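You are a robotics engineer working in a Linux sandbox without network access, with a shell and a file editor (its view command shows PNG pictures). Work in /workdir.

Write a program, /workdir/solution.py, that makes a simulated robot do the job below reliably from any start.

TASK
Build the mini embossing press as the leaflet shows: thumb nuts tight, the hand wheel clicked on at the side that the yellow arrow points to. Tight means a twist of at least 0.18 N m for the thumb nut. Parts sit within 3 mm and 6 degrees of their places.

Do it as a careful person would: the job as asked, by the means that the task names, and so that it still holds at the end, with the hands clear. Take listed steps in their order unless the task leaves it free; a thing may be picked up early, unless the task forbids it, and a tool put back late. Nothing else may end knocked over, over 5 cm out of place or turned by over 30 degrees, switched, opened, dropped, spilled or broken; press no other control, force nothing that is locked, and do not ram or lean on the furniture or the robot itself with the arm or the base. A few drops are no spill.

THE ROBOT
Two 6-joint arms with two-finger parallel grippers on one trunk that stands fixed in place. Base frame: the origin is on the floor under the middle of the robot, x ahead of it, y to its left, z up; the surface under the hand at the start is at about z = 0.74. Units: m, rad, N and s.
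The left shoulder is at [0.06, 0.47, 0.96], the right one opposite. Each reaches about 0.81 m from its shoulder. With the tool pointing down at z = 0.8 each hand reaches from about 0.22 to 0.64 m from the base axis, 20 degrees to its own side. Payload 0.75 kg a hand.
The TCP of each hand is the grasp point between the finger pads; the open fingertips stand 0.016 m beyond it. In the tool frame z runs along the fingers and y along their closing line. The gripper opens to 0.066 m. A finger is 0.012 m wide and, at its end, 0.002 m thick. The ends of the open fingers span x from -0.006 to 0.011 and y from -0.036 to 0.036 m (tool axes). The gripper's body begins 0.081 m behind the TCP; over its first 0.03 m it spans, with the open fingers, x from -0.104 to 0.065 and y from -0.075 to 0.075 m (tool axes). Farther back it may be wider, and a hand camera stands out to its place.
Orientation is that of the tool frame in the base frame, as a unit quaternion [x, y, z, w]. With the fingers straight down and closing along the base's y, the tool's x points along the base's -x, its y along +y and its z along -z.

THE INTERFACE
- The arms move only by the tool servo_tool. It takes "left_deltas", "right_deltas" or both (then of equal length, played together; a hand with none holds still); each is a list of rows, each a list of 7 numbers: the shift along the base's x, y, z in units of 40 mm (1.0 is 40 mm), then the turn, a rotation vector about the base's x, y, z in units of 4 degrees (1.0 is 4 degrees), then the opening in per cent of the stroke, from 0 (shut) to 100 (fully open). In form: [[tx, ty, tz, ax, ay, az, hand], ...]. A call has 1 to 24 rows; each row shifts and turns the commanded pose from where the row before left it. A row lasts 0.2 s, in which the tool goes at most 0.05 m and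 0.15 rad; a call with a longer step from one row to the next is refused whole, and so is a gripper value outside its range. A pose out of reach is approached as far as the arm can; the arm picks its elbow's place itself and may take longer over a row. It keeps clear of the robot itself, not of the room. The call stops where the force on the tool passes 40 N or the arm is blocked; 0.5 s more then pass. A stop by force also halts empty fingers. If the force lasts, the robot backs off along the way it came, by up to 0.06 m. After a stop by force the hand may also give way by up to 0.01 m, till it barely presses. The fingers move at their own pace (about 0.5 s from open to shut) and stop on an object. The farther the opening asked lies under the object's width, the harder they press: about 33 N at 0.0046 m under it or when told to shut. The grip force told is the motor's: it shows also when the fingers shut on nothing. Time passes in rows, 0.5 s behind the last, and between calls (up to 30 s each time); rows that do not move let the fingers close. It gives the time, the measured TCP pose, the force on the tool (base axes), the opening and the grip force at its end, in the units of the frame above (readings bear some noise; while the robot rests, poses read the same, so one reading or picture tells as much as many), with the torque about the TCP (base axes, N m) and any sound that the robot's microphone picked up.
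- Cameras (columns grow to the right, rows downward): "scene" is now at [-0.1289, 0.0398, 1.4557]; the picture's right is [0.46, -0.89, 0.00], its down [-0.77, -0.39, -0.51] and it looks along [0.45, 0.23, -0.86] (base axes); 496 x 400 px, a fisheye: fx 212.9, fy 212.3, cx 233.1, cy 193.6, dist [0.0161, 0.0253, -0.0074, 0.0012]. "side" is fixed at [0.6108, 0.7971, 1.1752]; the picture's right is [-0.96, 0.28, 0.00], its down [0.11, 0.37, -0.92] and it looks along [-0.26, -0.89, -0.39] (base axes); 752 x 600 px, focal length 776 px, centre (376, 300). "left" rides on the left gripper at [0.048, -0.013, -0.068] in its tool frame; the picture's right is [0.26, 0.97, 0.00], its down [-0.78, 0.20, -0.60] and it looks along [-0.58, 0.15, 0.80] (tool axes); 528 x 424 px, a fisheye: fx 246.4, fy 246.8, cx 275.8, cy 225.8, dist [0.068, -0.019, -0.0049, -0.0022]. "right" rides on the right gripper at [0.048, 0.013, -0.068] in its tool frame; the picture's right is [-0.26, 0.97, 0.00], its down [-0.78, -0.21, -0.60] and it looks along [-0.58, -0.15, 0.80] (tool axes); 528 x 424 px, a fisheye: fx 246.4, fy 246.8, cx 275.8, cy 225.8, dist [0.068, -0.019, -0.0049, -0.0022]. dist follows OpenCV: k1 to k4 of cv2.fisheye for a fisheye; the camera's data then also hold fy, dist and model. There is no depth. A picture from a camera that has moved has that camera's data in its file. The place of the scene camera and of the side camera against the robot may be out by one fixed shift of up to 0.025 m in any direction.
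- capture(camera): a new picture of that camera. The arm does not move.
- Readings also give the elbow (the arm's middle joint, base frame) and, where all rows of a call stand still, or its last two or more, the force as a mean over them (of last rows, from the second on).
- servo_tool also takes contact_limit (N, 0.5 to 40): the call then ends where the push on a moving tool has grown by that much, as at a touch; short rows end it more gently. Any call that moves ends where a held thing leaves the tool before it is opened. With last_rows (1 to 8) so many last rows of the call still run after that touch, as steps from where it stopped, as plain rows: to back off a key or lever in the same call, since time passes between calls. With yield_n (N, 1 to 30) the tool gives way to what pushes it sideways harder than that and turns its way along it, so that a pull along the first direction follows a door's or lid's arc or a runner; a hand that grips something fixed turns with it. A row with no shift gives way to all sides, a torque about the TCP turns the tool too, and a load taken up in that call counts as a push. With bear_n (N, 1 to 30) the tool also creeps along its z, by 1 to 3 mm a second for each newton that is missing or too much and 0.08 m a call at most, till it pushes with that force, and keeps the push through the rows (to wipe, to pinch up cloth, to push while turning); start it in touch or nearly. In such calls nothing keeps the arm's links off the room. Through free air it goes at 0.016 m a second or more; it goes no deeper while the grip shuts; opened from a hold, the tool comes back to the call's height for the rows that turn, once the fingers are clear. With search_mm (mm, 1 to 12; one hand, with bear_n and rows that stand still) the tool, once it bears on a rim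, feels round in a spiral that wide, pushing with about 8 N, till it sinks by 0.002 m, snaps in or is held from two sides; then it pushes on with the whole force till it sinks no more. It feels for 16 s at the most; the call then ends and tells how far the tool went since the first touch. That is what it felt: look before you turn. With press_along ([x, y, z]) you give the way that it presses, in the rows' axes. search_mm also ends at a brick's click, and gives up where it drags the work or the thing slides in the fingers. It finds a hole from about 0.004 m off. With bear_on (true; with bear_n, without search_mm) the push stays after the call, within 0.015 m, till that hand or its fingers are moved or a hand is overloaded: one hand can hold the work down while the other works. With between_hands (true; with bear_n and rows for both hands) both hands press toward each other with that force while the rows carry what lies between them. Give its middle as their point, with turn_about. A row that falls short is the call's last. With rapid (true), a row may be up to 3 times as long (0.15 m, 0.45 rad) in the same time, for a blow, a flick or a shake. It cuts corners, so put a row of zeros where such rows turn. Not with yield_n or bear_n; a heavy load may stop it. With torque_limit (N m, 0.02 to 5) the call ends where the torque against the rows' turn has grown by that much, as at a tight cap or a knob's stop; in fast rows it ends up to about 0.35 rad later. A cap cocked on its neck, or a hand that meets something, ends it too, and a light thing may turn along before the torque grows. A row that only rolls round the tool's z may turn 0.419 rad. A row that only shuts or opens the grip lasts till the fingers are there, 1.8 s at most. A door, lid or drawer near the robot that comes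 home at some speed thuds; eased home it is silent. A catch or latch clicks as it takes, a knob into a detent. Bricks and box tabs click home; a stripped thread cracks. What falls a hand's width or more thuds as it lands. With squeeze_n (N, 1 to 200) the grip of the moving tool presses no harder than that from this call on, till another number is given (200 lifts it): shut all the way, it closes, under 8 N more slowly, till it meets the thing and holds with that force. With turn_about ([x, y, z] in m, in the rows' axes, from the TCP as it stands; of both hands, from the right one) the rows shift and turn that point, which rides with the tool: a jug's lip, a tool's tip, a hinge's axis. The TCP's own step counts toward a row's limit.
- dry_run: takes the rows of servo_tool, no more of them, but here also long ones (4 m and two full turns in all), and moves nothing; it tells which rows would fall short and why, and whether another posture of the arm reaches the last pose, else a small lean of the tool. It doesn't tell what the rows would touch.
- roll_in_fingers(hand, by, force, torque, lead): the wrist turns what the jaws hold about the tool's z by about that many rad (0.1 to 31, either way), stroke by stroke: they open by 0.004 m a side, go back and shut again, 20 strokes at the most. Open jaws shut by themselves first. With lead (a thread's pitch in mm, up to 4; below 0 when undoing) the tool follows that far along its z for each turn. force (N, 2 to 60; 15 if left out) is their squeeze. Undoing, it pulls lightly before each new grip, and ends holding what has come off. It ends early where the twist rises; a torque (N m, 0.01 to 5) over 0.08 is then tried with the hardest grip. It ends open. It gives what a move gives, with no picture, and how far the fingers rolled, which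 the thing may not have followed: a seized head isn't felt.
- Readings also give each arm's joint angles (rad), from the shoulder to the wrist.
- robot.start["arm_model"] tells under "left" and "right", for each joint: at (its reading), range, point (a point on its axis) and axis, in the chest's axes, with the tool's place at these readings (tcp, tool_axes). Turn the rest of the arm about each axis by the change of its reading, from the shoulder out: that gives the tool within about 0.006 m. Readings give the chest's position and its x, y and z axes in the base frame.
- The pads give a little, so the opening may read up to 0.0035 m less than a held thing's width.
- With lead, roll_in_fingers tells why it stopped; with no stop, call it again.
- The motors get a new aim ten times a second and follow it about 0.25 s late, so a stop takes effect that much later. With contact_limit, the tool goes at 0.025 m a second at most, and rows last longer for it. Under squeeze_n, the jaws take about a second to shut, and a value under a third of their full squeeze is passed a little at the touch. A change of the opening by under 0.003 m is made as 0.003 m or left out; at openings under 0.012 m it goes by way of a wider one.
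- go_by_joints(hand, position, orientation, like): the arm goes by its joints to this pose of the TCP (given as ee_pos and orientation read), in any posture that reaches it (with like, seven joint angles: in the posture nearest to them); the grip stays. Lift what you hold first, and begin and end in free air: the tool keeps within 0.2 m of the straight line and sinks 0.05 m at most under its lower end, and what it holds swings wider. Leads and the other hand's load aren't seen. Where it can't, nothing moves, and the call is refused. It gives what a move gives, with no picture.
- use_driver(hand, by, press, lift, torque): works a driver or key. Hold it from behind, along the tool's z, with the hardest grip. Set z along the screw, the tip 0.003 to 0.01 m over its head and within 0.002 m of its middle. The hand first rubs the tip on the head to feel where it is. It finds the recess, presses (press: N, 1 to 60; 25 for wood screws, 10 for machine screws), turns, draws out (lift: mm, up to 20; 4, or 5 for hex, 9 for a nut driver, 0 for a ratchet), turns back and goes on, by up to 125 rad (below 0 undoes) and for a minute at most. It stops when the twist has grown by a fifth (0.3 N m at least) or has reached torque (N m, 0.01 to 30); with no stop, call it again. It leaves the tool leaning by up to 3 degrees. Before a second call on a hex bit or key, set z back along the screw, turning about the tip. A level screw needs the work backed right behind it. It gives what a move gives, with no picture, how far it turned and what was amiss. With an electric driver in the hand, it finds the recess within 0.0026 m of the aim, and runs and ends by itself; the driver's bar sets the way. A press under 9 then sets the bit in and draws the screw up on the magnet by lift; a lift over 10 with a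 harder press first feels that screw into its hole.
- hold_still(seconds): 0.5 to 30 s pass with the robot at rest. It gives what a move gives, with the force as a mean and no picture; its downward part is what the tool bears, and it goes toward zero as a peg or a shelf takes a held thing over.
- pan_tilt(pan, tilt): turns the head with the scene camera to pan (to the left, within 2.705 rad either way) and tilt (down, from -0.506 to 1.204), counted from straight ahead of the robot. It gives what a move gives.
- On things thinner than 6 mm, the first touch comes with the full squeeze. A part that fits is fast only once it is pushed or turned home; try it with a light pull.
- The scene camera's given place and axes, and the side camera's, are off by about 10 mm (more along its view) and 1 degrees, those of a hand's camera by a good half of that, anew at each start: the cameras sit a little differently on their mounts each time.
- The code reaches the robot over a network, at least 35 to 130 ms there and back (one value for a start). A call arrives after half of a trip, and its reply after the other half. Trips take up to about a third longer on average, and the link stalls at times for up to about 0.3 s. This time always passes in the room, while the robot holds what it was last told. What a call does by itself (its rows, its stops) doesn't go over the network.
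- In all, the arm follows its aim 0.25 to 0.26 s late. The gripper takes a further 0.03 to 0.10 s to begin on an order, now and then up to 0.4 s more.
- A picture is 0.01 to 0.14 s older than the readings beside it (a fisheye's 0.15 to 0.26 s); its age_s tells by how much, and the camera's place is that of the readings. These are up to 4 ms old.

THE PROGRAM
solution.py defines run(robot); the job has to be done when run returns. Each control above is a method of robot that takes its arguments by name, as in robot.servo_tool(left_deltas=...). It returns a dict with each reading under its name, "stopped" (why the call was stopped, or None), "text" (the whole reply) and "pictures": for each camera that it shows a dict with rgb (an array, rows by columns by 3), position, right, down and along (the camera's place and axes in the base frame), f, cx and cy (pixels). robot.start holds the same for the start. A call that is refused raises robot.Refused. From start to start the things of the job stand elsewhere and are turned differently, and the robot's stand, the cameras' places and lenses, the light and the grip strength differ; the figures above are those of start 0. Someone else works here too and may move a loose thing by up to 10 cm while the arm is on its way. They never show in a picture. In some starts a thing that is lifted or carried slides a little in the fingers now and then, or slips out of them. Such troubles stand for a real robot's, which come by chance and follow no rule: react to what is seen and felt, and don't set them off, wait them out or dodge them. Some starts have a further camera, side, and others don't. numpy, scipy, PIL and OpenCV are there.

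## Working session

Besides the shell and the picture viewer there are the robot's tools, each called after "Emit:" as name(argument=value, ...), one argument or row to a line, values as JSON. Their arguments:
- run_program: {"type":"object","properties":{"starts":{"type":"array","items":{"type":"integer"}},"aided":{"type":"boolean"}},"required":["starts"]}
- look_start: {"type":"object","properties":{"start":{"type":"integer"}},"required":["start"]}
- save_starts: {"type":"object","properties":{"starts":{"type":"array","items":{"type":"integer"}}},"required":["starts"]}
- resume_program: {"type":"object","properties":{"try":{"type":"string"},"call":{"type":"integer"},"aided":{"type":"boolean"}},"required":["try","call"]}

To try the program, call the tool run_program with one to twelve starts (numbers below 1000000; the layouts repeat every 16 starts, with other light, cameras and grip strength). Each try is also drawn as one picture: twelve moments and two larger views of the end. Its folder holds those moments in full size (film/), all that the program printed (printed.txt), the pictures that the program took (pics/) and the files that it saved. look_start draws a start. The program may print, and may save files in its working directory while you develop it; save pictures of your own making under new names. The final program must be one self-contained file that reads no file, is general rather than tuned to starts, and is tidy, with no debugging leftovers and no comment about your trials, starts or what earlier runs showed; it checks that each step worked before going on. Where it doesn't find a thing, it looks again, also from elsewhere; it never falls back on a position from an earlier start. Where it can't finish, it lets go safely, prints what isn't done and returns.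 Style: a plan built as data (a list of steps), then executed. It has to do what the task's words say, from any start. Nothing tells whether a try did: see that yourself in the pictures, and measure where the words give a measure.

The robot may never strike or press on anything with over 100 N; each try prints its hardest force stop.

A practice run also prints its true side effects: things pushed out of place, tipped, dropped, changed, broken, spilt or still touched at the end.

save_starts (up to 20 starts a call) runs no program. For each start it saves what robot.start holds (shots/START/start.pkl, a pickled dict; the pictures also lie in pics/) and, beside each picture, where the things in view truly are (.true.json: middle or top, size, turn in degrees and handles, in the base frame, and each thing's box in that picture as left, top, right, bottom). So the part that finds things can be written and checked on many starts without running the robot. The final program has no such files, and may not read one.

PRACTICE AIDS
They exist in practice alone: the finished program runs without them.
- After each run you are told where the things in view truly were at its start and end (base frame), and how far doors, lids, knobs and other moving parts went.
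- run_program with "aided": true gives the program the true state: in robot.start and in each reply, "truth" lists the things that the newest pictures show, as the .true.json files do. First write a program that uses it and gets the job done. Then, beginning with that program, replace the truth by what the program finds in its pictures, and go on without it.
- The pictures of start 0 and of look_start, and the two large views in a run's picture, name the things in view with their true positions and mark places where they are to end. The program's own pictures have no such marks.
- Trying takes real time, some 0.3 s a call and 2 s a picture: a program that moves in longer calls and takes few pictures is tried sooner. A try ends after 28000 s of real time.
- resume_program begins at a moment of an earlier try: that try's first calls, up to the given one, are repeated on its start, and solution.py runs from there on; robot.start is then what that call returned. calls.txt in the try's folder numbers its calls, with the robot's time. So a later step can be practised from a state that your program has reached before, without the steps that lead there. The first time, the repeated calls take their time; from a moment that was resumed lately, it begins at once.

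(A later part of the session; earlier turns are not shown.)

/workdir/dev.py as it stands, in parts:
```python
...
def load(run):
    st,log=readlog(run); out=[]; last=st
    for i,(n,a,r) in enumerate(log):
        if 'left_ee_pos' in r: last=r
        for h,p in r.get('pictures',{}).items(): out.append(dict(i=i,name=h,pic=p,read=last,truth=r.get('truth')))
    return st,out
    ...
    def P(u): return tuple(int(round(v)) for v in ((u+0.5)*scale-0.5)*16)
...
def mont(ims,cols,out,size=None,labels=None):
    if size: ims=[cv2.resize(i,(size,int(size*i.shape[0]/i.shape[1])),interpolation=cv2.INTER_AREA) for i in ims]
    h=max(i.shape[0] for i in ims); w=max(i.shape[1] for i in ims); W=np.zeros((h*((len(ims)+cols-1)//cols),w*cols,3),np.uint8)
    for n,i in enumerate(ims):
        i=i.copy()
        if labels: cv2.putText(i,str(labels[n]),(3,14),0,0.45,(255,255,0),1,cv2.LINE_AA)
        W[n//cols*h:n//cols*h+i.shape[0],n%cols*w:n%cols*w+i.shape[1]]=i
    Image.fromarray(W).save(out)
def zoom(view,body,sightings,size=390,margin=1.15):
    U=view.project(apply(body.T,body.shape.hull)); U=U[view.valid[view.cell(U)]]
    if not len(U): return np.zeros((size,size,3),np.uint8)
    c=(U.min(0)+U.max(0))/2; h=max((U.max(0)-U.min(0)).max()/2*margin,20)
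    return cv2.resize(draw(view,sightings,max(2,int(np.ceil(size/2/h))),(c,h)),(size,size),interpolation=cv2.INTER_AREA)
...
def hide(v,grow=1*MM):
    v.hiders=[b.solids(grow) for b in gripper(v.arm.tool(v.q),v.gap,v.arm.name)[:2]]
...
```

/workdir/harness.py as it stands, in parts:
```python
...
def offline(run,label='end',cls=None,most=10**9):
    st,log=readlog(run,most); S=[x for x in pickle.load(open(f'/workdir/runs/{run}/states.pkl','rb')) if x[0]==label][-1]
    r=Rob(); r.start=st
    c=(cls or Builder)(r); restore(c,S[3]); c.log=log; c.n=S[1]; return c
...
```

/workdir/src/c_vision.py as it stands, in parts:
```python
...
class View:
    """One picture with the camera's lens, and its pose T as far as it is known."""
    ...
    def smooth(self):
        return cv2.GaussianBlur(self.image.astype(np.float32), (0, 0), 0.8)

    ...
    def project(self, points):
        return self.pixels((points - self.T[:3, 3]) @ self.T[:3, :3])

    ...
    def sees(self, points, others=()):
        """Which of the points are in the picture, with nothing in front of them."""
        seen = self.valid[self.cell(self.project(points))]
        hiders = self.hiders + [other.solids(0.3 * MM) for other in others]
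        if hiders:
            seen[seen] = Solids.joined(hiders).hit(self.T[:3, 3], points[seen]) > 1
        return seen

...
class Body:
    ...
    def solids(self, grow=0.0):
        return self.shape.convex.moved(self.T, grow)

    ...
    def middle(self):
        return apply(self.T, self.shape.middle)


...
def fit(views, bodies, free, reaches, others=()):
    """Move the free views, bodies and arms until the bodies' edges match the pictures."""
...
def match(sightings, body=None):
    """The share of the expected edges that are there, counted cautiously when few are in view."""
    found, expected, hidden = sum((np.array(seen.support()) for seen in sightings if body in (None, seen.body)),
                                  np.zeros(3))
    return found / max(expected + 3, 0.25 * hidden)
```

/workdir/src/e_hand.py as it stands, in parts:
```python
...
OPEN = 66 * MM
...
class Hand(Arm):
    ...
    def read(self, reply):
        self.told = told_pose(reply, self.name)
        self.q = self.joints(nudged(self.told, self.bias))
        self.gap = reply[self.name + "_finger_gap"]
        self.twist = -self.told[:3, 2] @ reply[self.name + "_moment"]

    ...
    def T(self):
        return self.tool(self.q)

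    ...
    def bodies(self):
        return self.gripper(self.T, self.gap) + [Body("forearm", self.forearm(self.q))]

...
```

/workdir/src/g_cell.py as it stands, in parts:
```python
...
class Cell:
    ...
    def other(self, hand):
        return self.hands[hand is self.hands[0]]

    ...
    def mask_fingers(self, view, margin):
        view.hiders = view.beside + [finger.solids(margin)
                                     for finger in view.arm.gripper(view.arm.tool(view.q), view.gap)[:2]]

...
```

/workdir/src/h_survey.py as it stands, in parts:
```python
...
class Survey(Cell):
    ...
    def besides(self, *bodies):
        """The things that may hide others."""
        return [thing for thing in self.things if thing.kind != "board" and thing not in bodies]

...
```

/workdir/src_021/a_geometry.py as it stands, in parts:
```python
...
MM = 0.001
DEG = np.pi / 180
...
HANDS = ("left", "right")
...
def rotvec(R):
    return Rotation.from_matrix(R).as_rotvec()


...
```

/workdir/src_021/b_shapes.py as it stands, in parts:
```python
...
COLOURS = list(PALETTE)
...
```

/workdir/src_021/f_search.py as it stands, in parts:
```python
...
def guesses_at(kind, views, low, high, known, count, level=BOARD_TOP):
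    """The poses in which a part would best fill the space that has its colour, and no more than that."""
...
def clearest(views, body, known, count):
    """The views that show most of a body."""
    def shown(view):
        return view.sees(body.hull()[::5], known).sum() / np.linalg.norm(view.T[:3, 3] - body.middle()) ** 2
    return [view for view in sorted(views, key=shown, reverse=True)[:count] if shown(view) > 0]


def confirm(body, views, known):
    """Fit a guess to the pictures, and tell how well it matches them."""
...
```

```bash
cd /workdir; for s in 48 57 58; do echo == $s; grep -n -E "STEP|TROUBLE|lacking|MARK|STOPPED|SOUND|DRAW" runs/023_start$s/notes.txt | cut -c1-170 | head -60; done; cat t60.py dev.py pv.py dry.py
```

```text
== 48
1:MARK 1 78 215.3 cpu 52 22:06 303
2:DRAW [-0.1  -0.02  0.  ] ['nut', 'nut'] 215 78
13:DRAW [-0.1  -0.02  0.  ] ['nut'] 253 96
25:DRAW [-0.1  -0.02  0.  ] [] 287 114
40:MARK 2 137 336.8 cpu 58 22:10 324
41:STEP frame (0, -48, 0) ['left24'] 0.39 337 137
70:MARK 3 176 409.4 cpu 60 22:13 324
71:STEP frame (0, 48, 0) ['left12'] 0.19 409 176
97:MARK 4 210 467.7 cpu 62 22:15 324
98:STEP rubber (0, 0, 20) ['left0'] 0.21 468 210
125:MARK 5 245 532.6 cpu 66 22:17 324
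126:STEP bed (49, 0, 0) ['right6'] 2.25 533 245
146:MARK 6 274 587.3 cpu 73 22:18 324
147:STEP bed (-49, 0, 0) [] 9.0 587 274
148:TROUBLE no way to bring the bed to its place 274      raise Trouble("no way to bring the " + step.kind + " to its place") <run_path>.Trouble: no way to bring the bed 
149:  lacking {'bed': 1}
150:  lacking {'bed': 1} 14
151:  lacking {'bed': 1} 27
152:  lacking {'bed': 1} 35
153:STEP bed (-49, 0, 0) [] 9.0 806 374
154:TROUBLE no way to bring the bed to its place 374      raise Trouble("no way to bring the " + step.kind + " to its place") <run_path>.Trouble: no way to bring the bed 
155:  lacking {'bed': 1}
156:  lacking {'bed': 1} 14
157:  lacking {'bed': 1} 27
158:  lacking {'bed': 1} 34
159:STEP bed (-49, 0, 0) [] 9.0 1044 475
160:TROUBLE no way to bring the bed to its place 475      raise Trouble("no way to bring the " + step.kind + " to its place") <run_path>.Trouble: no way to bring the bed 
161:  lacking {'bed': 1}
162:  lacking {'bed': 1} 14
163:  lacking {'bed': 1} 26
164:  lacking {'bed': 1} 34
165:STEP bed (-49, 0, 0) [] 9.0 1262 571
166:TROUBLE no way to bring the bed to its place 571      raise Trouble("no way to bring the " + step.kind + " to its place") <run_path>.Trouble: no way to bring the bed 
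167:  lacking {'bed': 1}
168:  lacking {'bed': 1} 14
169:  lacking {'bed': 1} 26
170:  lacking {'bed': 1} 35
171:STEP bed (-49, 0, 0) [] 9.0 1482 670
172:TROUBLE no way to bring the bed to its place 670      raise Trouble("no way to bring the " + step.kind + " to its place") <run_path>.Trouble: no way to bring the bed 
186:MARK end 672 1484.9 cpu 163 22:41 354
== 57
1:MARK 1 77 196.6 cpu 52 22:06 299
2:DRAW [-0.09 -0.02  0.  ] ['nut', 'block'] 197 77
14:DRAW [-0.09 -0.02  0.  ] ['block'] 238 97
25:DRAW [-0.09 -0.02  0.  ] [] 270 114
40:MARK 2 137 318.6 cpu 57 22:09 317
41:STEP frame (0, -48, 0) ['left30'] 0.44 319 137
76:MARK 3 182 417.7 cpu 59 22:13 317
77:STEP frame (0, 48, 0) ['left12'] 0.19 418 182
105:MARK 4 220 482.7 cpu 62 22:15 317
106:STEP rubber (0, 0, 20) ['left6'] 0.31 483 220
134:MARK 5 260 562.6 cpu 65 22:17 317
135:STEP bed (49, 0, 0) ['left12'] 2.17 563 260
156:MARK 6 291 624.9 cpu 75 22:20 317
157:STEP bed (-49, 0, 0) ['right6'] 0.23 625 291
181:MARK 7 326 691.1 cpu 79 22:22 317
182:STEP block (0, -48, 38.2) ['right6'] 0.92 691 326
212:MARK 8 367 770.8 cpu 83 22:24 317
213:STEP block (0, 48, 38.2) ['left1'] 0.96 771 367
243:MARK 9 406 841.1 cpu 86 22:27 317
244:STEP steel (0, 0, 56.4) ['right12'] 0.07 841 406
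271:MARK 10 443 905.7 cpu 88 22:29 317
272:STEP bridge (0, 0, 78) [] 9.0 906 443
273:TROUBLE no way to bring the bridge to its place 443      raise Trouble("no way to bring the " + step.kind + " to its place") <run_path>.Trouble: no way to bring the b
274:  lacking {'bridge': 1, 'nut': 1}
275:  lacking {'bridge': 1} 14
276:  lacking {'bridge': 1} 28
277:  lacking {'bridge': 1} 37
278:STEP bridge (0, 0, 78) [] 9.0 1118 544
279:TROUBLE no way to bring the bridge to its place 544      raise Trouble("no way to bring the " + step.kind + " to its place") <run_path>.Trouble: no way to bring the b
280:  lacking {'bridge': 1}
281:  lacking {'bridge': 1} 14
282:  lacking {'bridge': 1} 28
283:  lacking {'bridge': 1} 35
284:STEP bridge (0, 0, 78) [] 9.0 1325 643
285:TROUBLE no way to bring the bridge to its place 643      raise Trouble("no way to bring the " + step.kind + " to its place") <run_path>.Trouble: no way to bring the b
286:  lacking {'bridge': 1}
287:  lacking {'bridge': 1} 14
288:  lacking {'bridge': 1} 28
289:  lacking {'bridge': 1} 37
290:STEP bridge (0, 0, 78) [] 9.0 1526 738
291:TROUBLE no way to bring the bridge to its place 738      raise Trouble("no way to bring the " + step.kind + " to its place") <run_path>.Trouble: no way to bring the b
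292:  lacking {'bridge': 1}
293:  lacking {} 14
294:STEP bridge (0, 0, 78) [] 9.0 1578 769
295:TROUBLE no way to bring the bridge to its place 769      raise Trouble("no way to bring the " + step.kind + " to its place") <run_path>.Trouble: no way to bring the b
309:MARK end 771 1583.1 cpu 170 22:47 355
== 58
1:MARK 1 80 220.2 cpu 56 22:06 297
2:DRAW [-0.04 -0.02  0.  ] ['nut'] 220 80
14:DRAW [-0.04 -0.02  0.  ] [] 277 103
28:MARK 2 125 330.0 cpu 60 22:09 297
29:STEP frame (0, -48, 0) ['left24'] 0.29 330 125
56:MARK 3 160 393.1 cpu 62 22:11 297
57:STEP frame (0, 48, 0) ['left0'] 0.16 393 160
82:MARK 4 193 450.6 cpu 65 22:13 297
83:STEP rubber (0, 0, 20) ['left12'] 0.32 451 193
107:MARK 5 225 506.0 cpu 68 22:15 297
108:STEP bed (49, 0, 0) ['right18', 'left6'] 2.24 506 225
110:TROUBLE the bed is not where it should be 228      self.take(hops[0])     ~~~~~~~~~^^^^^^^^^   File "solution.py", line 1854, in take     self.pinch(hop)     ~~~~~~~~
111:  lacking {'bed': 2}
112:  lacking {'bed': 1} 14
113:  lacking {'bed': 1} 28
114:  lacking {'bed': 1} 37
115:STEP bed (49, 0, 0) ['right18', 'left6'] 2.2 780 336
127:STEP bed (49, 0, 0) ['left6'] 0.93 827 356
147:MARK 6 385 879.2 cpu 120 22:25 366
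148:STEP bed (-49, 0, 0) [] 9.0 879 385
149:TROUBLE no way to bring the bed to its place 385      raise Trouble("no way to bring the " + step.kind + " to its place") <run_path>.Trouble: no way to bring the bed 
150:  lacking {'bed': 1}
151:  lacking {} 14
152:STEP bed (-49, 0, 0) ['left6'] 0.26 958 422
173:MARK 7 452 1014.1 cpu 129 22:28 366
174:STEP block (0, -48, 38.2) ['left30'] 1.07 1014 452
204:MARK 8 493 1089.9 cpu 133 22:31 366
205:STEP block (0, 48, 38.2) ['left6'] 0.98 1090 493
231:MARK 9 531 1164.2 cpu 137 22:33 366
232:STEP steel (0, 0, 56.4) ['right11'] 0.13 1164 531
257:MARK 10 564 1222.0 cpu 139 22:36 366
258:STEP bridge (0, 0, 78) ['right12'] 1.3 1222 564
280:MARK 11 598 1286.1 cpu 143 22:39 366
281:STEP nut (-27, -48, 95.5) ['right0'] 0.5 1286 598
317:   STOPPED 661 stopped in row 8 (right hand): the torque grew by the amount asked; the commanded pose is now the measured one
321:MARK 12 665 1457.1 cpu 147 22:47 366
322:STEP nut (27, -48, 95.5) ['right1'] 0.59 1457 665
363:   STOPPED 732 stopped in row 8 (right hand): the torque grew by the amount asked; the commanded pose is now the measured one
367:MARK 13 736 1647.4 cpu 150 22:53 366
368:STEP nut (-27, 48, 95.5) ['right0', 'left0'] 2.2 1647 736
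380:STEP nut (-27, 48, 95.5) ['left0'] 0.18 1691 755
417:   STOPPED 818 stopped in row 11 (left hand): the torque grew by the amount asked; the commanded pose is now the measured one
421:MARK 14 822 1862.3 cpu 162 22:59 366
422:STEP nut (27, 48, 95.5) ['right6', 'left0'] 2.88 1862 822
433:STEP nut (27, 48, 95.5) ['left0'] 0.14 1895 839
469:   STOPPED 903 stopped in row 8 (left hand): the torque grew by the amount asked; the commanded pose is now the measured one
473:MARK 15 907 2077.0 cpu 170 23:07 366
486:MARK 16 925 2114.7 cpu 171 23:08 366
493:MARK 17 937 2142.8 cpu 171 23:09 366
505:MARK 18 954 2176.3 cpu 172 23:10 366
515:MARK 19 969 2207.3 cpu 173 23:11 366
516:STEP wheel (0, -63, 57) ['right0'] 0.21 2207 969
539:   SOUND 999 snap
545:MARK 20 1006 2270.3 cpu 178 23:15 366
546:MARK end 1008 2278.3 cpu 178 23:15 366
# t60.py run label kind call... : edges of the believed part in these pictures
from dev import *
run,label,kind=sys.argv[1:4]
c=offline(run,int(label)); ims=[]; labs=[]
for i in map(int,sys.argv[4:]):
    while c.log[i][0]!='capture': i+=1
    h=c.hands[HANDS.index(c.log[i][1]['camera'])]; j=i
    while c.log[j][0]=='capture': j-=1
    for g in c.hands: g.read(c.log[j][2])
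    v=View(c.log[i][2]['pictures'][h.name],h); v.gap=h.gap; v.beside=[]; c.mask_fingers(v,MM)
    b=min(c.loose(kind),key=lambda b:np.linalg.norm(b.middle()-h.T[:3,3])); T=b.T
    S=[Edges(v,b,c.things)]; S[0].search(4); q0=match(S); ims.append(draw(v,S,2)); labs.append(f'{i} before {q0:.2f} '+str(np.round(S[0].support())))
    b.loosen([4*MM,4*MM,2*MM],np.array([.7,.7,4])*MM/b.shape.reach); S=fit([v],[b],[b],(14,9,5,3,2),c.things); ims.append(draw(v,S,2)); labs.append(f'after {match(S):.2f} '+str(between(T,b.T)*np.r_[1e3,1e3,1e3,57,57,57])); b.T=T
mont(ims,2,'v/a.png',780,labs)
# development helpers
import pickle, time, glob, sys, json, os
for f in sorted(glob.glob('/workdir/src/*.py')):
    if os.path.basename(f)[0] in os.environ.get('MODS','abcdefghijklmnop'): exec(compile(open(f).read(),f,'exec'))
np.set_printoptions(precision=2,suppress=True,linewidth=200)
from PIL import Image
def load(run):
    st,log=readlog(run); out=[]; last=st
    for i,(n,a,r) in enumerate(log):
        if 'left_ee_pos' in r: last=r
        for h,p in r.get('pictures',{}).items(): out.append(dict(i=i,name=h,pic=p,read=last,truth=r.get('truth')))
    return st,out
def draw(view,sightings,scale=2,box=None,flip=True):
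    im=cv2.resize(view.image.astype(np.uint8),None,fx=scale,fy=scale,interpolation=cv2.INTER_CUBIC)
    def P(u): return tuple(int(round(v)) for v in ((u+0.5)*scale-0.5)*16)
    for s in sightings:
        if s.view is not view or s.body is None or not len(s.k): continue
        e=s.errors()[0]; U=view.project(apply(s.body.T,s.place))
        for u,f,w,r in zip(U,s.found,s.strength,e):
            ok=abs(r)<1.2 and w>0.3
            cv2.circle(im,P(u),int(16*scale*0.28),(0,255,0) if ok else (255,0,0),-1,cv2.LINE_AA,4)
    if box is not None:
        (x,y),h=box; x,y,h=int(x*scale),int(y*scale),int(h*scale); im=cv2.copyMakeBorder(im,h*2,h*2,h*2,h*2,cv2.BORDER_CONSTANT)[max(y+h,0):y+3*h,max(x+h,0):x+3*h]
    return np.ascontiguousarray(im[::-1,::-1]) if flip else im
def mont(ims,cols,out,size=None,labels=None):
    if size: ims=[cv2.resize(i,(size,int(size*i.shape[0]/i.shape[1])),interpolation=cv2.INTER_AREA) for i in ims]
    h=max(i.shape[0] for i in ims); w=max(i.shape[1] for i in ims); W=np.zeros((h*((len(ims)+cols-1)//cols),w*cols,3),np.uint8)
    for n,i in enumerate(ims):
        i=i.copy()
        if labels: cv2.putText(i,str(labels[n]),(3,14),0,0.45,(255,255,0),1,cv2.LINE_AA)
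        W[n//cols*h:n//cols*h+i.shape[0],n%cols*w:n%cols*w+i.shape[1]]=i
    Image.fromarray(W).save(out)
def zoom(view,body,sightings,size=390,margin=1.15):
    U=view.project(apply(body.T,body.shape.hull)); U=U[view.valid[view.cell(U)]]
    if not len(U): return np.zeros((size,size,3),np.uint8)
    c=(U.min(0)+U.max(0))/2; h=max((U.max(0)-U.min(0)).max()/2*margin,20)
    return cv2.resize(draw(view,sightings,max(2,int(np.ceil(size/2/h))),(c,h)),(size,size),interpolation=cv2.INTER_AREA)
def greymask(v):
    s=cv2.GaussianBlur(v.image,(0,0),1.5)+4
    g=(np.abs(np.log(s[...,0]/s[...,2])-0.08)<0.2)&(np.abs(np.log(s[...,1]/s[...,2]))<0.15)&(s.mean(2)>60)
    return cv2.erode(g.astype(np.uint8),np.ones((5,5)))>0
STARTS=(0,2,3,4,5,6,7,8,11,13,14,15)
def survey(s):
    st,P=load(f'009_start{s}'); H={h:Hand(st,h) for h in HANDS}; V=[]
    for p in P:
        h=H[p['name']]; h.read(p['read']); V.append(View(p['pic'],h)); V[-1].gap=h.gap
    return st,H,V
NAMES={'side frame':'frame','bearing block':'block','feed bed':'bed','rubber roller':'rubber','steel roller':'steel','top bridge':'bridge','thumb nut':'nut','hand wheel':'wheel','grey project board':'board','press base':'base'}
def score(ss):
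    a=np.sum([s.support() for s in ss]+[(0,0,0)],0); return a[0]/(a[1]+1e-9),a[0]
def gripper(T,gap,name):
    M=np.diag([1.,-1,1,1]); f=pose(Y*gap/2)
    return [Body('finger',T@f),Body('finger',T@M@f),Body('palm',T if name=='left' else T@M)]
def hide(v,grow=1*MM):
    v.hiders=[b.solids(grow) for b in gripper(v.arm.tool(v.q),v.gap,v.arm.name)[:2]]
def calibrated(s):
    st,H,V=survey(s); E,B=pickle.load(open(f'/workdir/cal/{s}.pkl','rb'))
    for h,e in zip(H.values(),E): h.error=e
    for v in V: v.T=v.arm.camera(v.q); hide(v)
    return st,H,V,[Body(k,T,sigmas(2*MM,.1)) for k,T in B]
def bestviews(V,b,B,n): return sorted(V,key=lambda v:-Edges(v,b,B).k.size/np.linalg.norm(v.T[:3,3]-b.middle())**2)[:n]

def whiten(H,V,board):
    rng=np.random.default_rng(0); pts=apply(board.T,np.c_[rng.uniform(-.15,.15,1500),rng.uniform(-.32,.32,1500),np.zeros(1500)])
    for h in H.values():
        c=np.concatenate([v.smooth[v.cell(v.project(pts[v.sees(pts)]))] for v in V if v.arm is h]); h.grey=np.median(c,0)
    for v in V: v.sort_colours(v.arm.grey)
def chart(series,title='',w=250,h=170):
    im=np.full((h,w,3),255,np.uint8); al=np.concatenate([np.ravel(s) for s in series]); lo,hi=np.nanmin(al),np.nanmax(al); hi+=1e-9
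    y=lambda v:h-8-(v-lo)/(hi-lo)*(h-26)
    if lo<0<hi: cv2.line(im,(0,int(y(0))),(w,int(y(0))),(190,190,190))
    for s,c in zip(series,[(0,0,255),(230,120,0),(0,160,0),(200,0,200),(0,0,0),(0,180,180)]):
        cv2.polylines(im,[np.c_[np.linspace(4,w-4,len(s)),y(np.array(s))].astype(np.int32)],False,c,1,cv2.LINE_AA)
    cv2.putText(im,f'{title} {lo:.1f}..{hi:.1f}',(3,12),0,0.4,(0,0,0),1,cv2.LINE_AA); cv2.rectangle(im,(0,0),(w-1,h-1),(0,0,0)); return im
exec(open('/workdir/harness.py').read().replace("if __name__!='dev' else None","if 0 else None"))
# pv.py run i j k ... : montage of the pictures of these calls
import pickle,sys,numpy as np,cv2
from PIL import Image
exec(open('harness.py').read().split('NOTES=')[0])
st,log=readlog(sys.argv[1]); ims=[]
for i in map(int,sys.argv[2:]):
    while log[i][0]!='capture': i+=1
    p=list(log[i][2]['pictures'].values())[0]; im=np.ascontiguousarray(np.array(p['rgb'],np.uint8)[::-1,::-1]); cv2.putText(im,f"{i} {log[i][1]['camera']}",(3,16),0,0.55,(255,255,0),1,cv2.LINE_AA); ims.append(cv2.resize(im,(528,424)))
cols=min(len(ims),3 if len(ims)!=4 else 2); W=np.zeros((424*((len(ims)+cols-1)//cols),528*cols,3),np.uint8)
for n,im in enumerate(ims): W[n//cols*424:n//cols*424+424,n%cols*528:n%cols*528+528]=im
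Image.fromarray(W).save('v/a.png')
from dev import *
import dev
class Dry(Builder):
    def play(self,rows,still=1,**o):
        for h,r in rows.items():
            self.robot.t+=0.2*(len(r)+still)+0.6
            assert np.isfinite(np.array(r)).all()
            if h.opening<h.gap and not h.load and self.step.kind in('nut','wheel') and h.gap>15*MM and (h.opening>0 or getattr(h,'held',0)): h.q=np.r_[h.q[:5],h.want[5]]
            else: h.q=h.want
            h.twist=.4*(self.step.action=='tighten' or 'torque_limit' in o); h.carry()
        self.robot.log.append((0,0,collections.defaultdict(int)))
    def set_fingers(self,h,op,squeeze=200):
        h.held=op<20*MM; h.opening=op; h.gap=op if op>20*MM else (25*MM if op else getattr(self,'w',25*MM))
    def relax(self,h,op,squeeze=200):
        self.play({h:h.easing()}); self.set_fingers(h,op)
    def pinch(self,hop): self.w=hop.width-1.5*MM; Builder.pinch(self,hop)
    def snap(self,h): return None
    def measure(self,*a): pass
    def locate(self,*a): pass
    def take_stock(self,*a): pass
    def inspect(self,b): return []
def dry(c,first=1,show=False):
    L=[]
    def nt(*a):
        if a[0] in ('STEP','DRAW','TROUBLE','  brace'): L.append(a)
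    dev.note=nt; globals()['note']=nt
    c.robot.log=[]; c.robot.t=0; out=[]
    for step in PLAN[first:]:
        c.step=step; L.clear(); t=time.time()
        try: c.attempt(step)
        except Trouble as e:
            out.append(f'{step.kind} FAIL {e}'); 
            if show: print(traceback.format_exc()[-500:])
            for h in c.hands: h.load=None; h.opening=h.gap=OPEN
            if step.travel and c.loose(step.kind): c.mount(c.loose(step.kind)[0],step)
            continue
        out.append(step.kind[:3]+':'+';'.join(','.join(x[0]+x[-2:].lstrip('t') for x in a[3])+f' {a[4]:.1f}' if a[0]=='STEP' else (str(np.round(a[1][:2]*1000))+str(a[2]) if a[0]=='DRAW' else 'brace'+str(a[1] is not None)) for a in L)+(f'[{time.time()-t:.0f}s]' if time.time()-t>12 else ''))
    return '|'.join(o for o in out if len(o)>4)+f' t={c.robot.t:.0f}'
def views_of(c):
    V=[]
    for i,(k,a,r) in enumerate(c.log[:c.n]):
        if k=='capture' and a['camera'] in HANDS:
            h=c.hands[HANDS.index(a['camera'])]; v=View(r['pictures'][a['camera']],h); v.gap=OPEN; hide(v); V.append(v)
    return V
if __name__=='__main__':
  for run in sys.argv[1:]:
    run,_,label=run.partition(':'); label=int(label or 1)
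    c=offline(run,label,Dry,0); del c.log
    if run<'021':
        V=views_of(c); c.things=[t for t in c.things if t.kind!='nut']; c.things+=find('nut',4,V,c.low,c.high,c.besides())
    print(run,dry(c,label,False),resource.getrusage(0).ru_maxrss//1024,flush=True)
```

```bash
cd /workdir; export OMP_NUM_THREADS=1; cat > t61.py <<'E'
# t61.py run lo hi x y z : pictures (calls lo..hi) nearest to a point, with cream odds
from dev import *
run=sys.argv[1]; lo,hi=map(int,sys.argv[2:4]); P=np.array(list(map(float,sys.argv[4:7])))
S=pickle.load(open(f'runs/{run}/states.pkl','rb')); c=offline(run,'end',None,hi)
print([(b.kind,np.round(b.middle(),3).tolist()) for b in c.things if b.kind in('bed','bridge','base')],[h.grey for h in c.hands])
V=[]
for i in range(lo,hi):
    k,a,r=c.log[i]
    if k=='capture' and a['camera'] in HANDS:
        h=c.hands[HANDS.index(a['camera'])]; v=View(r['pictures'][h.name],h); v.gap=OPEN; hide(v); v.i=i
        if v.sees(P[None])[0]: V.append(v)
V.sort(key=lambda v:np.linalg.norm(v.T[:3,3]-P)); ims=[]; labs=[]
for v in V[:6]:
    u=v.project(P[None])[0].astype(int); h=70
    def crop(im): return cv2.resize(cv2.copyMakeBorder(im,h,h,h,h,cv2.BORDER_CONSTANT)[u[1]:u[1]+2*h,u[0]:u[0]+2*h][::-1,::-1],(260,260),interpolation=cv2.INTER_CUBIC)
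    ims+=[crop(v.image),crop(np.ascontiguousarray(v.odds[...,[COLOURS.index('cream'),COLOURS.index('board'),COLOURS.index('steel')]]))]
    labs+=[f'{v.i} {v.arm.name} {np.linalg.norm(v.T[:3,3]-P):.2f}',str(v.smooth()[u[1],u[0]].round())]
mont(ims,4,'v/a.png',None,labs)
E
python t61.py 023_start48 274 374 0.622 0.308 0.764
```

```text
[('base', [0.389, 0.004, 0.806]), ('bed', [0.438, 0.004, 0.784]), ('bridge', [0.704, 0.028, 0.745])] [array([212.54, 192.25, 188.62], dtype=float32), array([188.64, 171.14, 170.75], dtype=float32)]
```

View /workdir/v/a.png

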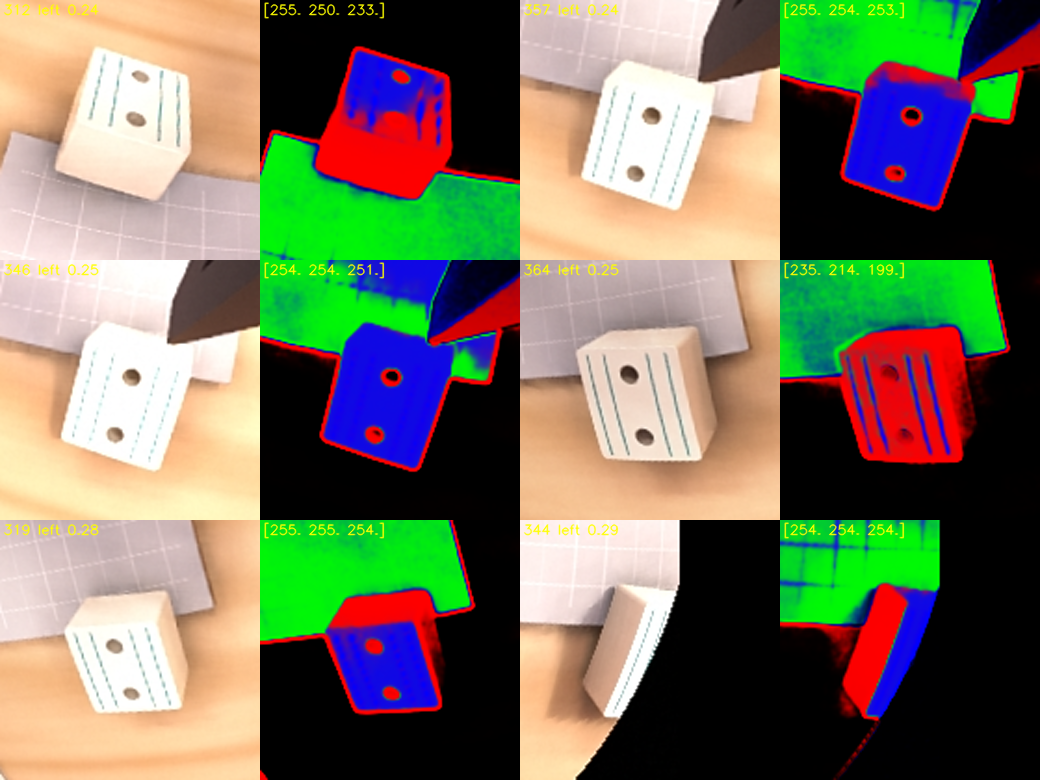

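```bash
cd /workdir; export OMP_NUM_THREADS=1; ls runs/023_start48; cat > t62.py <<'E'
from dev import *
for f in sorted(glob.glob('runs/02[13]_*/states.pkl')):
    S=pickle.load(open(f,'rb'))[0][3]
    print(f[5:16],[h['grey'].round() for h in S['hands']],[(k,np.round(T[:3,3],3).tolist()) for k,T,c in S['things'] if k in('bridge','base')])
E
python t62.py; python t61.py 023_start57 443 544 0.545 -0.176 0.773
```

```text
calls.txt
film
film.png
log.pk
notes.txt
pics
printed.txt
solution.py
states.pkl
021_start34 [array([176., 160., 157.], dtype=float32), array([189., 169., 169.], dtype=float32)] [('base', [0.534, -0.07, 0.766]), ('bridge', [0.611, -0.281, 0.764])]
021_start35 [array([195., 181., 184.], dtype=float32), array([231., 201., 197.], dtype=float32)] [('base', [0.485, -0.071, 0.766]), ('bridge', [0.534, -0.231, 0.767])]
021_start36 [array([175., 163., 162.], dtype=float32), array([174., 158., 145.], dtype=float32)] [('base', [0.482, 0.032, 0.766]), ('bridge', [0.573, -0.155, 0.765])]
021_start37 [array([189., 173., 179.], dtype=float32), array([161., 156., 161.], dtype=float32)] [('base', [0.54, 0.085, 0.766]), ('bridge', [0.591, -0.075, 0.767])]
021_start38 [array([189., 177., 171.], dtype=float32), array([155., 146., 141.], dtype=float32)] [('base', [0.486, 0.032, 0.765]), ('bridge', [0.545, -0.2, 0.764])]
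021_start39 [array([199., 178., 175.], dtype=float32), array([183., 169., 170.], dtype=float32)] [('base', [0.485, 0.037, 0.766]), ('bridge', [0.6, -0.148, 0.763])]
021_start40 [array([184., 169., 162.], dtype=float32), array([184., 167., 156.], dtype=float32)] [('base', [0.434, -0.072, 0.766]), ('bridge', [0.542, -0.356, 0.76])]
021_start42 [array([187., 171., 173.], dtype=float32), array([179., 164., 165.], dtype=float32)] [('base', [0.428, 0.035, 0.766]), ('bridge', [0.522, -0.104, 0.765])]
021_start45 [array([165., 150., 151.], dtype=float32), array([174., 159., 163.], dtype=float32)] [('base', [0.485, -0.073, 0.766]), ('bridge', [0.572, -0.223, 0.766])]
023_start48 [array([213., 192., 189.], dtype=float32), array([189., 171., 171.], dtype=float32)] [('base', [0.488, 0.03, 0.766]), ('bridge', [0.704, 0.029, 0.74])]
023_start49 [array([188., 170., 168.], dtype=float32), array([200., 186., 180.], dtype=float32)] [('base', [0.492, 0.08, 0.766]), ('bridge', [0.542, -0.08, 0.767])]
023_start50 [array([188., 172., 170.], dtype=float32), array([174., 157., 156.], dtype=float32)] [('base', [0.534, -0.071, 0.766]), ('bridge', [0.611, -0.282, 0.764])]
023_start51 [array([197., 181., 179.], dtype=float32), array([188., 173., 170.], dtype=float32)] [('base', [0.484, -0.071, 0.766]), ('bridge', [0.533, -0.231, 0.766])]
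023_start53 [array([180., 177., 175.], dtype=float32), array([207., 196., 196.], dtype=float32)] [('base', [0.54, 0.084, 0.766]), ('bridge', [0.591, -0.076, 0.766])]
023_start54 [array([181., 160., 150.], dtype=float32), array([161., 145., 140.], dtype=float32)] [('base', [0.486, 0.031, 0.766]), ('bridge', [0.546, -0.2, 0.764])]
023_start57 [array([199., 180., 176.], dtype=float32), array([209., 185., 184.], dtype=float32)] [('base', [0.485, 0.026, 0.766])]
023_start58 [array([213., 196., 190.], dtype=float32), array([208., 184., 174.], dtype=float32)] [('base', [0.428, 0.033, 0.766]), ('bridge', [0.522, -0.105, 0.765])]
023_start59 [array([192., 174., 167.], dtype=float32), array([191., 168., 159.], dtype=float32)] [('base', [0.438, -0.118, 0.766]), ('bridge', [0.489, -0.278, 0.767])]
023_start60 [array([180., 163., 163.], dtype=float32), array([179., 165., 168.], dtype=float32)] [('base', [0.483, 0.032, 0.766]), ('bridge', [0.533, -0.128, 0.767])]
023_start62 [array([183., 166., 167.], dtype=float32), array([191., 173., 170.], dtype=float32)] [('base', [0.488, 0.08, 0.766]), ('bridge', [0.563, -0.09, 0.767])]
023_start63 [array([179., 166., 166.], dtype=float32), array([193., 179., 179.], dtype=float32)] [('base', [0.482, -0.122, 0.766]), ('bridge', [0.601, -0.283, 0.76])]
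[('base', [0.401, 0.002, 0.806]), ('bed', [0.352, 0.003, 0.784]), ('bed', [0.45, 0.002, 0.784]), ('bridge', [0.733, 0.11, 0.749])] [array([198.91, 179.59, 176.13], dtype=float32), array([209.41, 184.51, 183.84], dtype=float32)]
```

View /workdir/v/a.png

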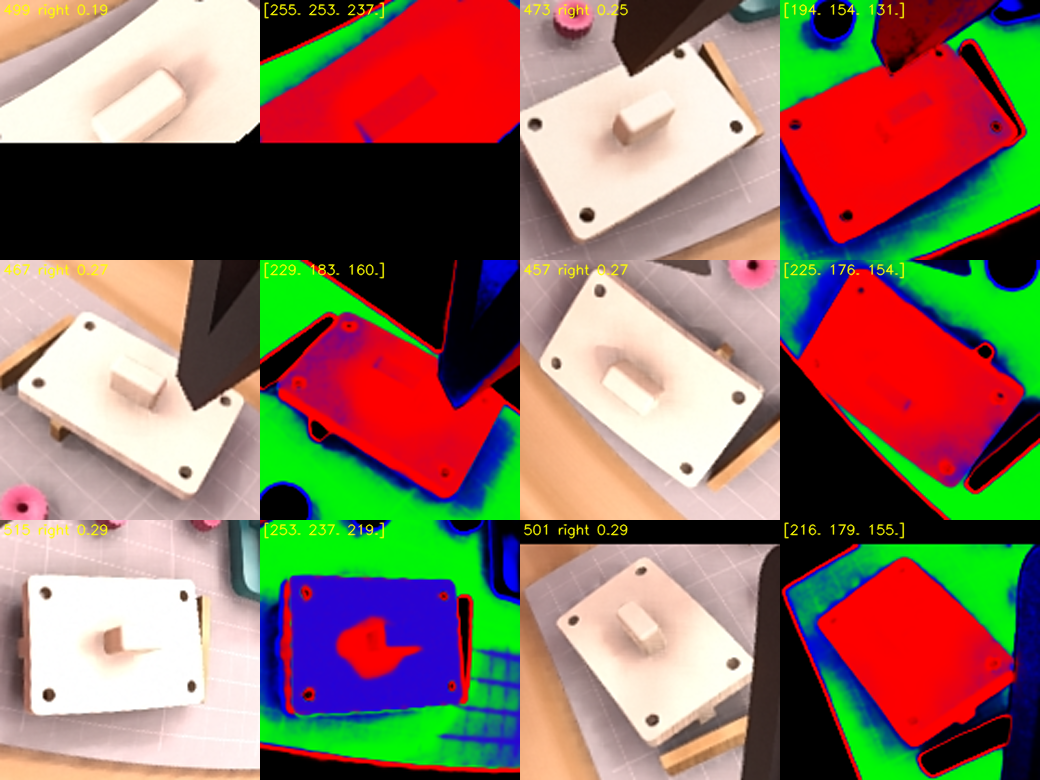

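```bash
cd /workdir; export OMP_NUM_THREADS=1; cat > t63.py <<'E'
# t63.py run label lo hi kind : guesses and their quality
from dev import *
def views(c,lo,hi):
    V=[]
    for i in range(lo,hi):
        k,a,r=c.log[i]
        if k!='capture':
            for g in c.hands: g.read(r)
        elif a['camera'] in HANDS:
            h=c.hands[HANDS.index(a['camera'])]; v=View(r['pictures'][h.name],h); v.gap=h.gap; v.beside=[b.solids() for b in c.other(h).bodies()[:3]]; c.mask_fingers(v,MM); v.i=i; V.append(v)
    return V
if __name__=='__main__':
    run=sys.argv[1]; label,lo,hi=map(int,sys.argv[2:5]); kind=sys.argv[5]
    c=offline(run,label,None,hi); V=views(c,lo,hi); print(len(V),[(b.kind,np.round(b.T[:3,3],3).tolist()) for b in c.things if b.kind in ('leaflet',kind)])
    known=[b for b in c.besides() if b.kind!=kind or b.carrier]; R=[]
    for g in guesses_at(kind,V,c.low-.06,c.high+.06,known,14):
        T=g.T; q=confirm(g,V,known); R.append((q,g)); print(np.round(T[:3,3],3),np.round(rotvec(T[:3,:3])/DEG),'->',np.round(g.T[:3,3],3),np.round(rotvec(g.T[:3,:3])/DEG),round(q,2))
    q,g=max(R,key=lambda r:r[0]); W=clearest(V,g,known,4); S=fit(W,[g],[g],(2,),known)
    mont([zoom(v,g,S) for v in W],4,'v/a.png',None,[f'{v.i} {match([s for s in S if s.view is v]):.2f}' for v in W])
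E
python t63.py 023_start57 10 443 480 bridge;  python t63.py 023_start57 1 0 77 bridge
```

```text
17 [('leaflet', [0.72, 0.018, 0.745])]
[ 0.53 -0.2   0.78] [11. 11. 89.] -> [ 0.53 -0.2   0.79] [21. 16. 96.] 0.23
[ 0.57 -0.21  0.78] [ 11. -11. -89.] -> [ 0.57 -0.2   0.77] [  9.  -4. -79.] 0.31
[ 0.72 -0.04  0.78] [  0.  22. 179.] -> [ 0.74 -0.05  0.78] [-19.  22. 175.] 0.38
[ 0.56 -0.17  0.78] [ 11. -11. -89.] -> [ 0.56 -0.16  0.78] [ -1. -11. -83.] 0.24
[ 0.53 -0.2   0.78] [  9.  15. 119.] -> [ 0.53 -0.21  0.78] [ 30.  10. 107.] 0.2
[ 0.72 -0.04  0.78] [  5.  19. 149.] -> [ 0.74 -0.05  0.77] [-14.  26. 165.] 0.36
[ 0.53 -0.14  0.78] [14.  4. 30.] -> [ 0.53 -0.14  0.77] [11.  1. 15.] 0.27
[0.73 0.   0.78] [14.  0.  0.] -> [ 0.74 -0.01  0.77] [ 7. -9.  0.] 0.4
[ 0.56 -0.22  0.78] [   5.  -19. -149.] -> [ 0.56 -0.22  0.78] [   1.  -16. -150.] 0.11
[ 0.52 -0.19  0.78] [13.  7. 60.] -> [ 0.53 -0.19  0.78] [14.  7. 58.] 0.16
[ 0.7  -0.03  0.78] [11. 11. 89.] -> [ 0.71 -0.03  0.78] [16. 12. 91.] 0.16
[ 0.56 -0.17  0.78] [ 13.  -7. -60.] -> [ 0.56 -0.17  0.78] [ 16. -10. -72.] 0.13
[ 0.54 -0.13  0.78] [14.  0.  0.] -> [ 0.53 -0.14  0.78] [13.  4. 11.] 0.17
[ 0.55 -0.24  0.78] [  0.  22. 179.] -> [ 0.55 -0.24  0.77] [   1.   -1. -170.] 0.23
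33 [('leaflet', [0.72, 0.018, 0.745])]
[ 0.54 -0.22  0.78] [  0.  22. 179.] -> [ 0.55 -0.22  0.78] [  -6.  -21. -175.] 0.23
[ 0.56 -0.18  0.78] [ 13.  -7. -60.] -> [ 0.56 -0.19  0.79] [ 19. -13. -64.] 0.12
[ 0.52 -0.18  0.78] [11. 11. 89.] -> [ 0.52 -0.17  0.79] [13. 15. 99.] 0.19
[ 0.56 -0.18  0.78] [ 11. -11. -89.] -> [ 0.56 -0.18  0.79] [ 18.  -4. -78.] 0.14
[ 0.53 -0.22  0.78] [  5.  19. 149.] -> [ 0.53 -0.22  0.79] [  6.  32. 154.] 0.13
[ 0.54 -0.13  0.78] [14.  0.  0.] -> [ 0.54 -0.14  0.78] [18.  6.  8.] 0.16
[ 0.72 -0.04  0.78] [  5.  19. 149.] -> [ 0.73 -0.04  0.78] [ -9.  20. 157.] 0.23
[ 0.73 -0.    0.78] [14.  0.  0.] -> [ 0.73 -0.01  0.78] [18. -6.  8.] 0.33
[ 0.51 -0.34  0.78] [ 11. -11. -89.] -> [ 0.52 -0.34  0.78] [ 11. -56. -94.] 0.19
[ 0.52 -0.18  0.78] [13.  7. 60.] -> [ 0.52 -0.18  0.79] [10. 13. 57.] 0.12
[ 0.53 -0.14  0.78] [14.  4. 30.] -> [ 0.53 -0.14  0.77] [ 5.  3. 12.] 0.27
[ 0.72 -0.04  0.78] [  0.  22. 179.] -> [ 0.73 -0.04  0.78] [-17.  16. 176.] 0.31
[ 0.48 -0.34  0.78] [11. 11. 89.] -> [ 0.47 -0.34  0.79] [19. 46. 89.] 0.17
[ 0.53 -0.22  0.78] [  9.  15. 119.] -> [ 0.53 -0.21  0.79] [ 29.   9. 112.] 0.16
```

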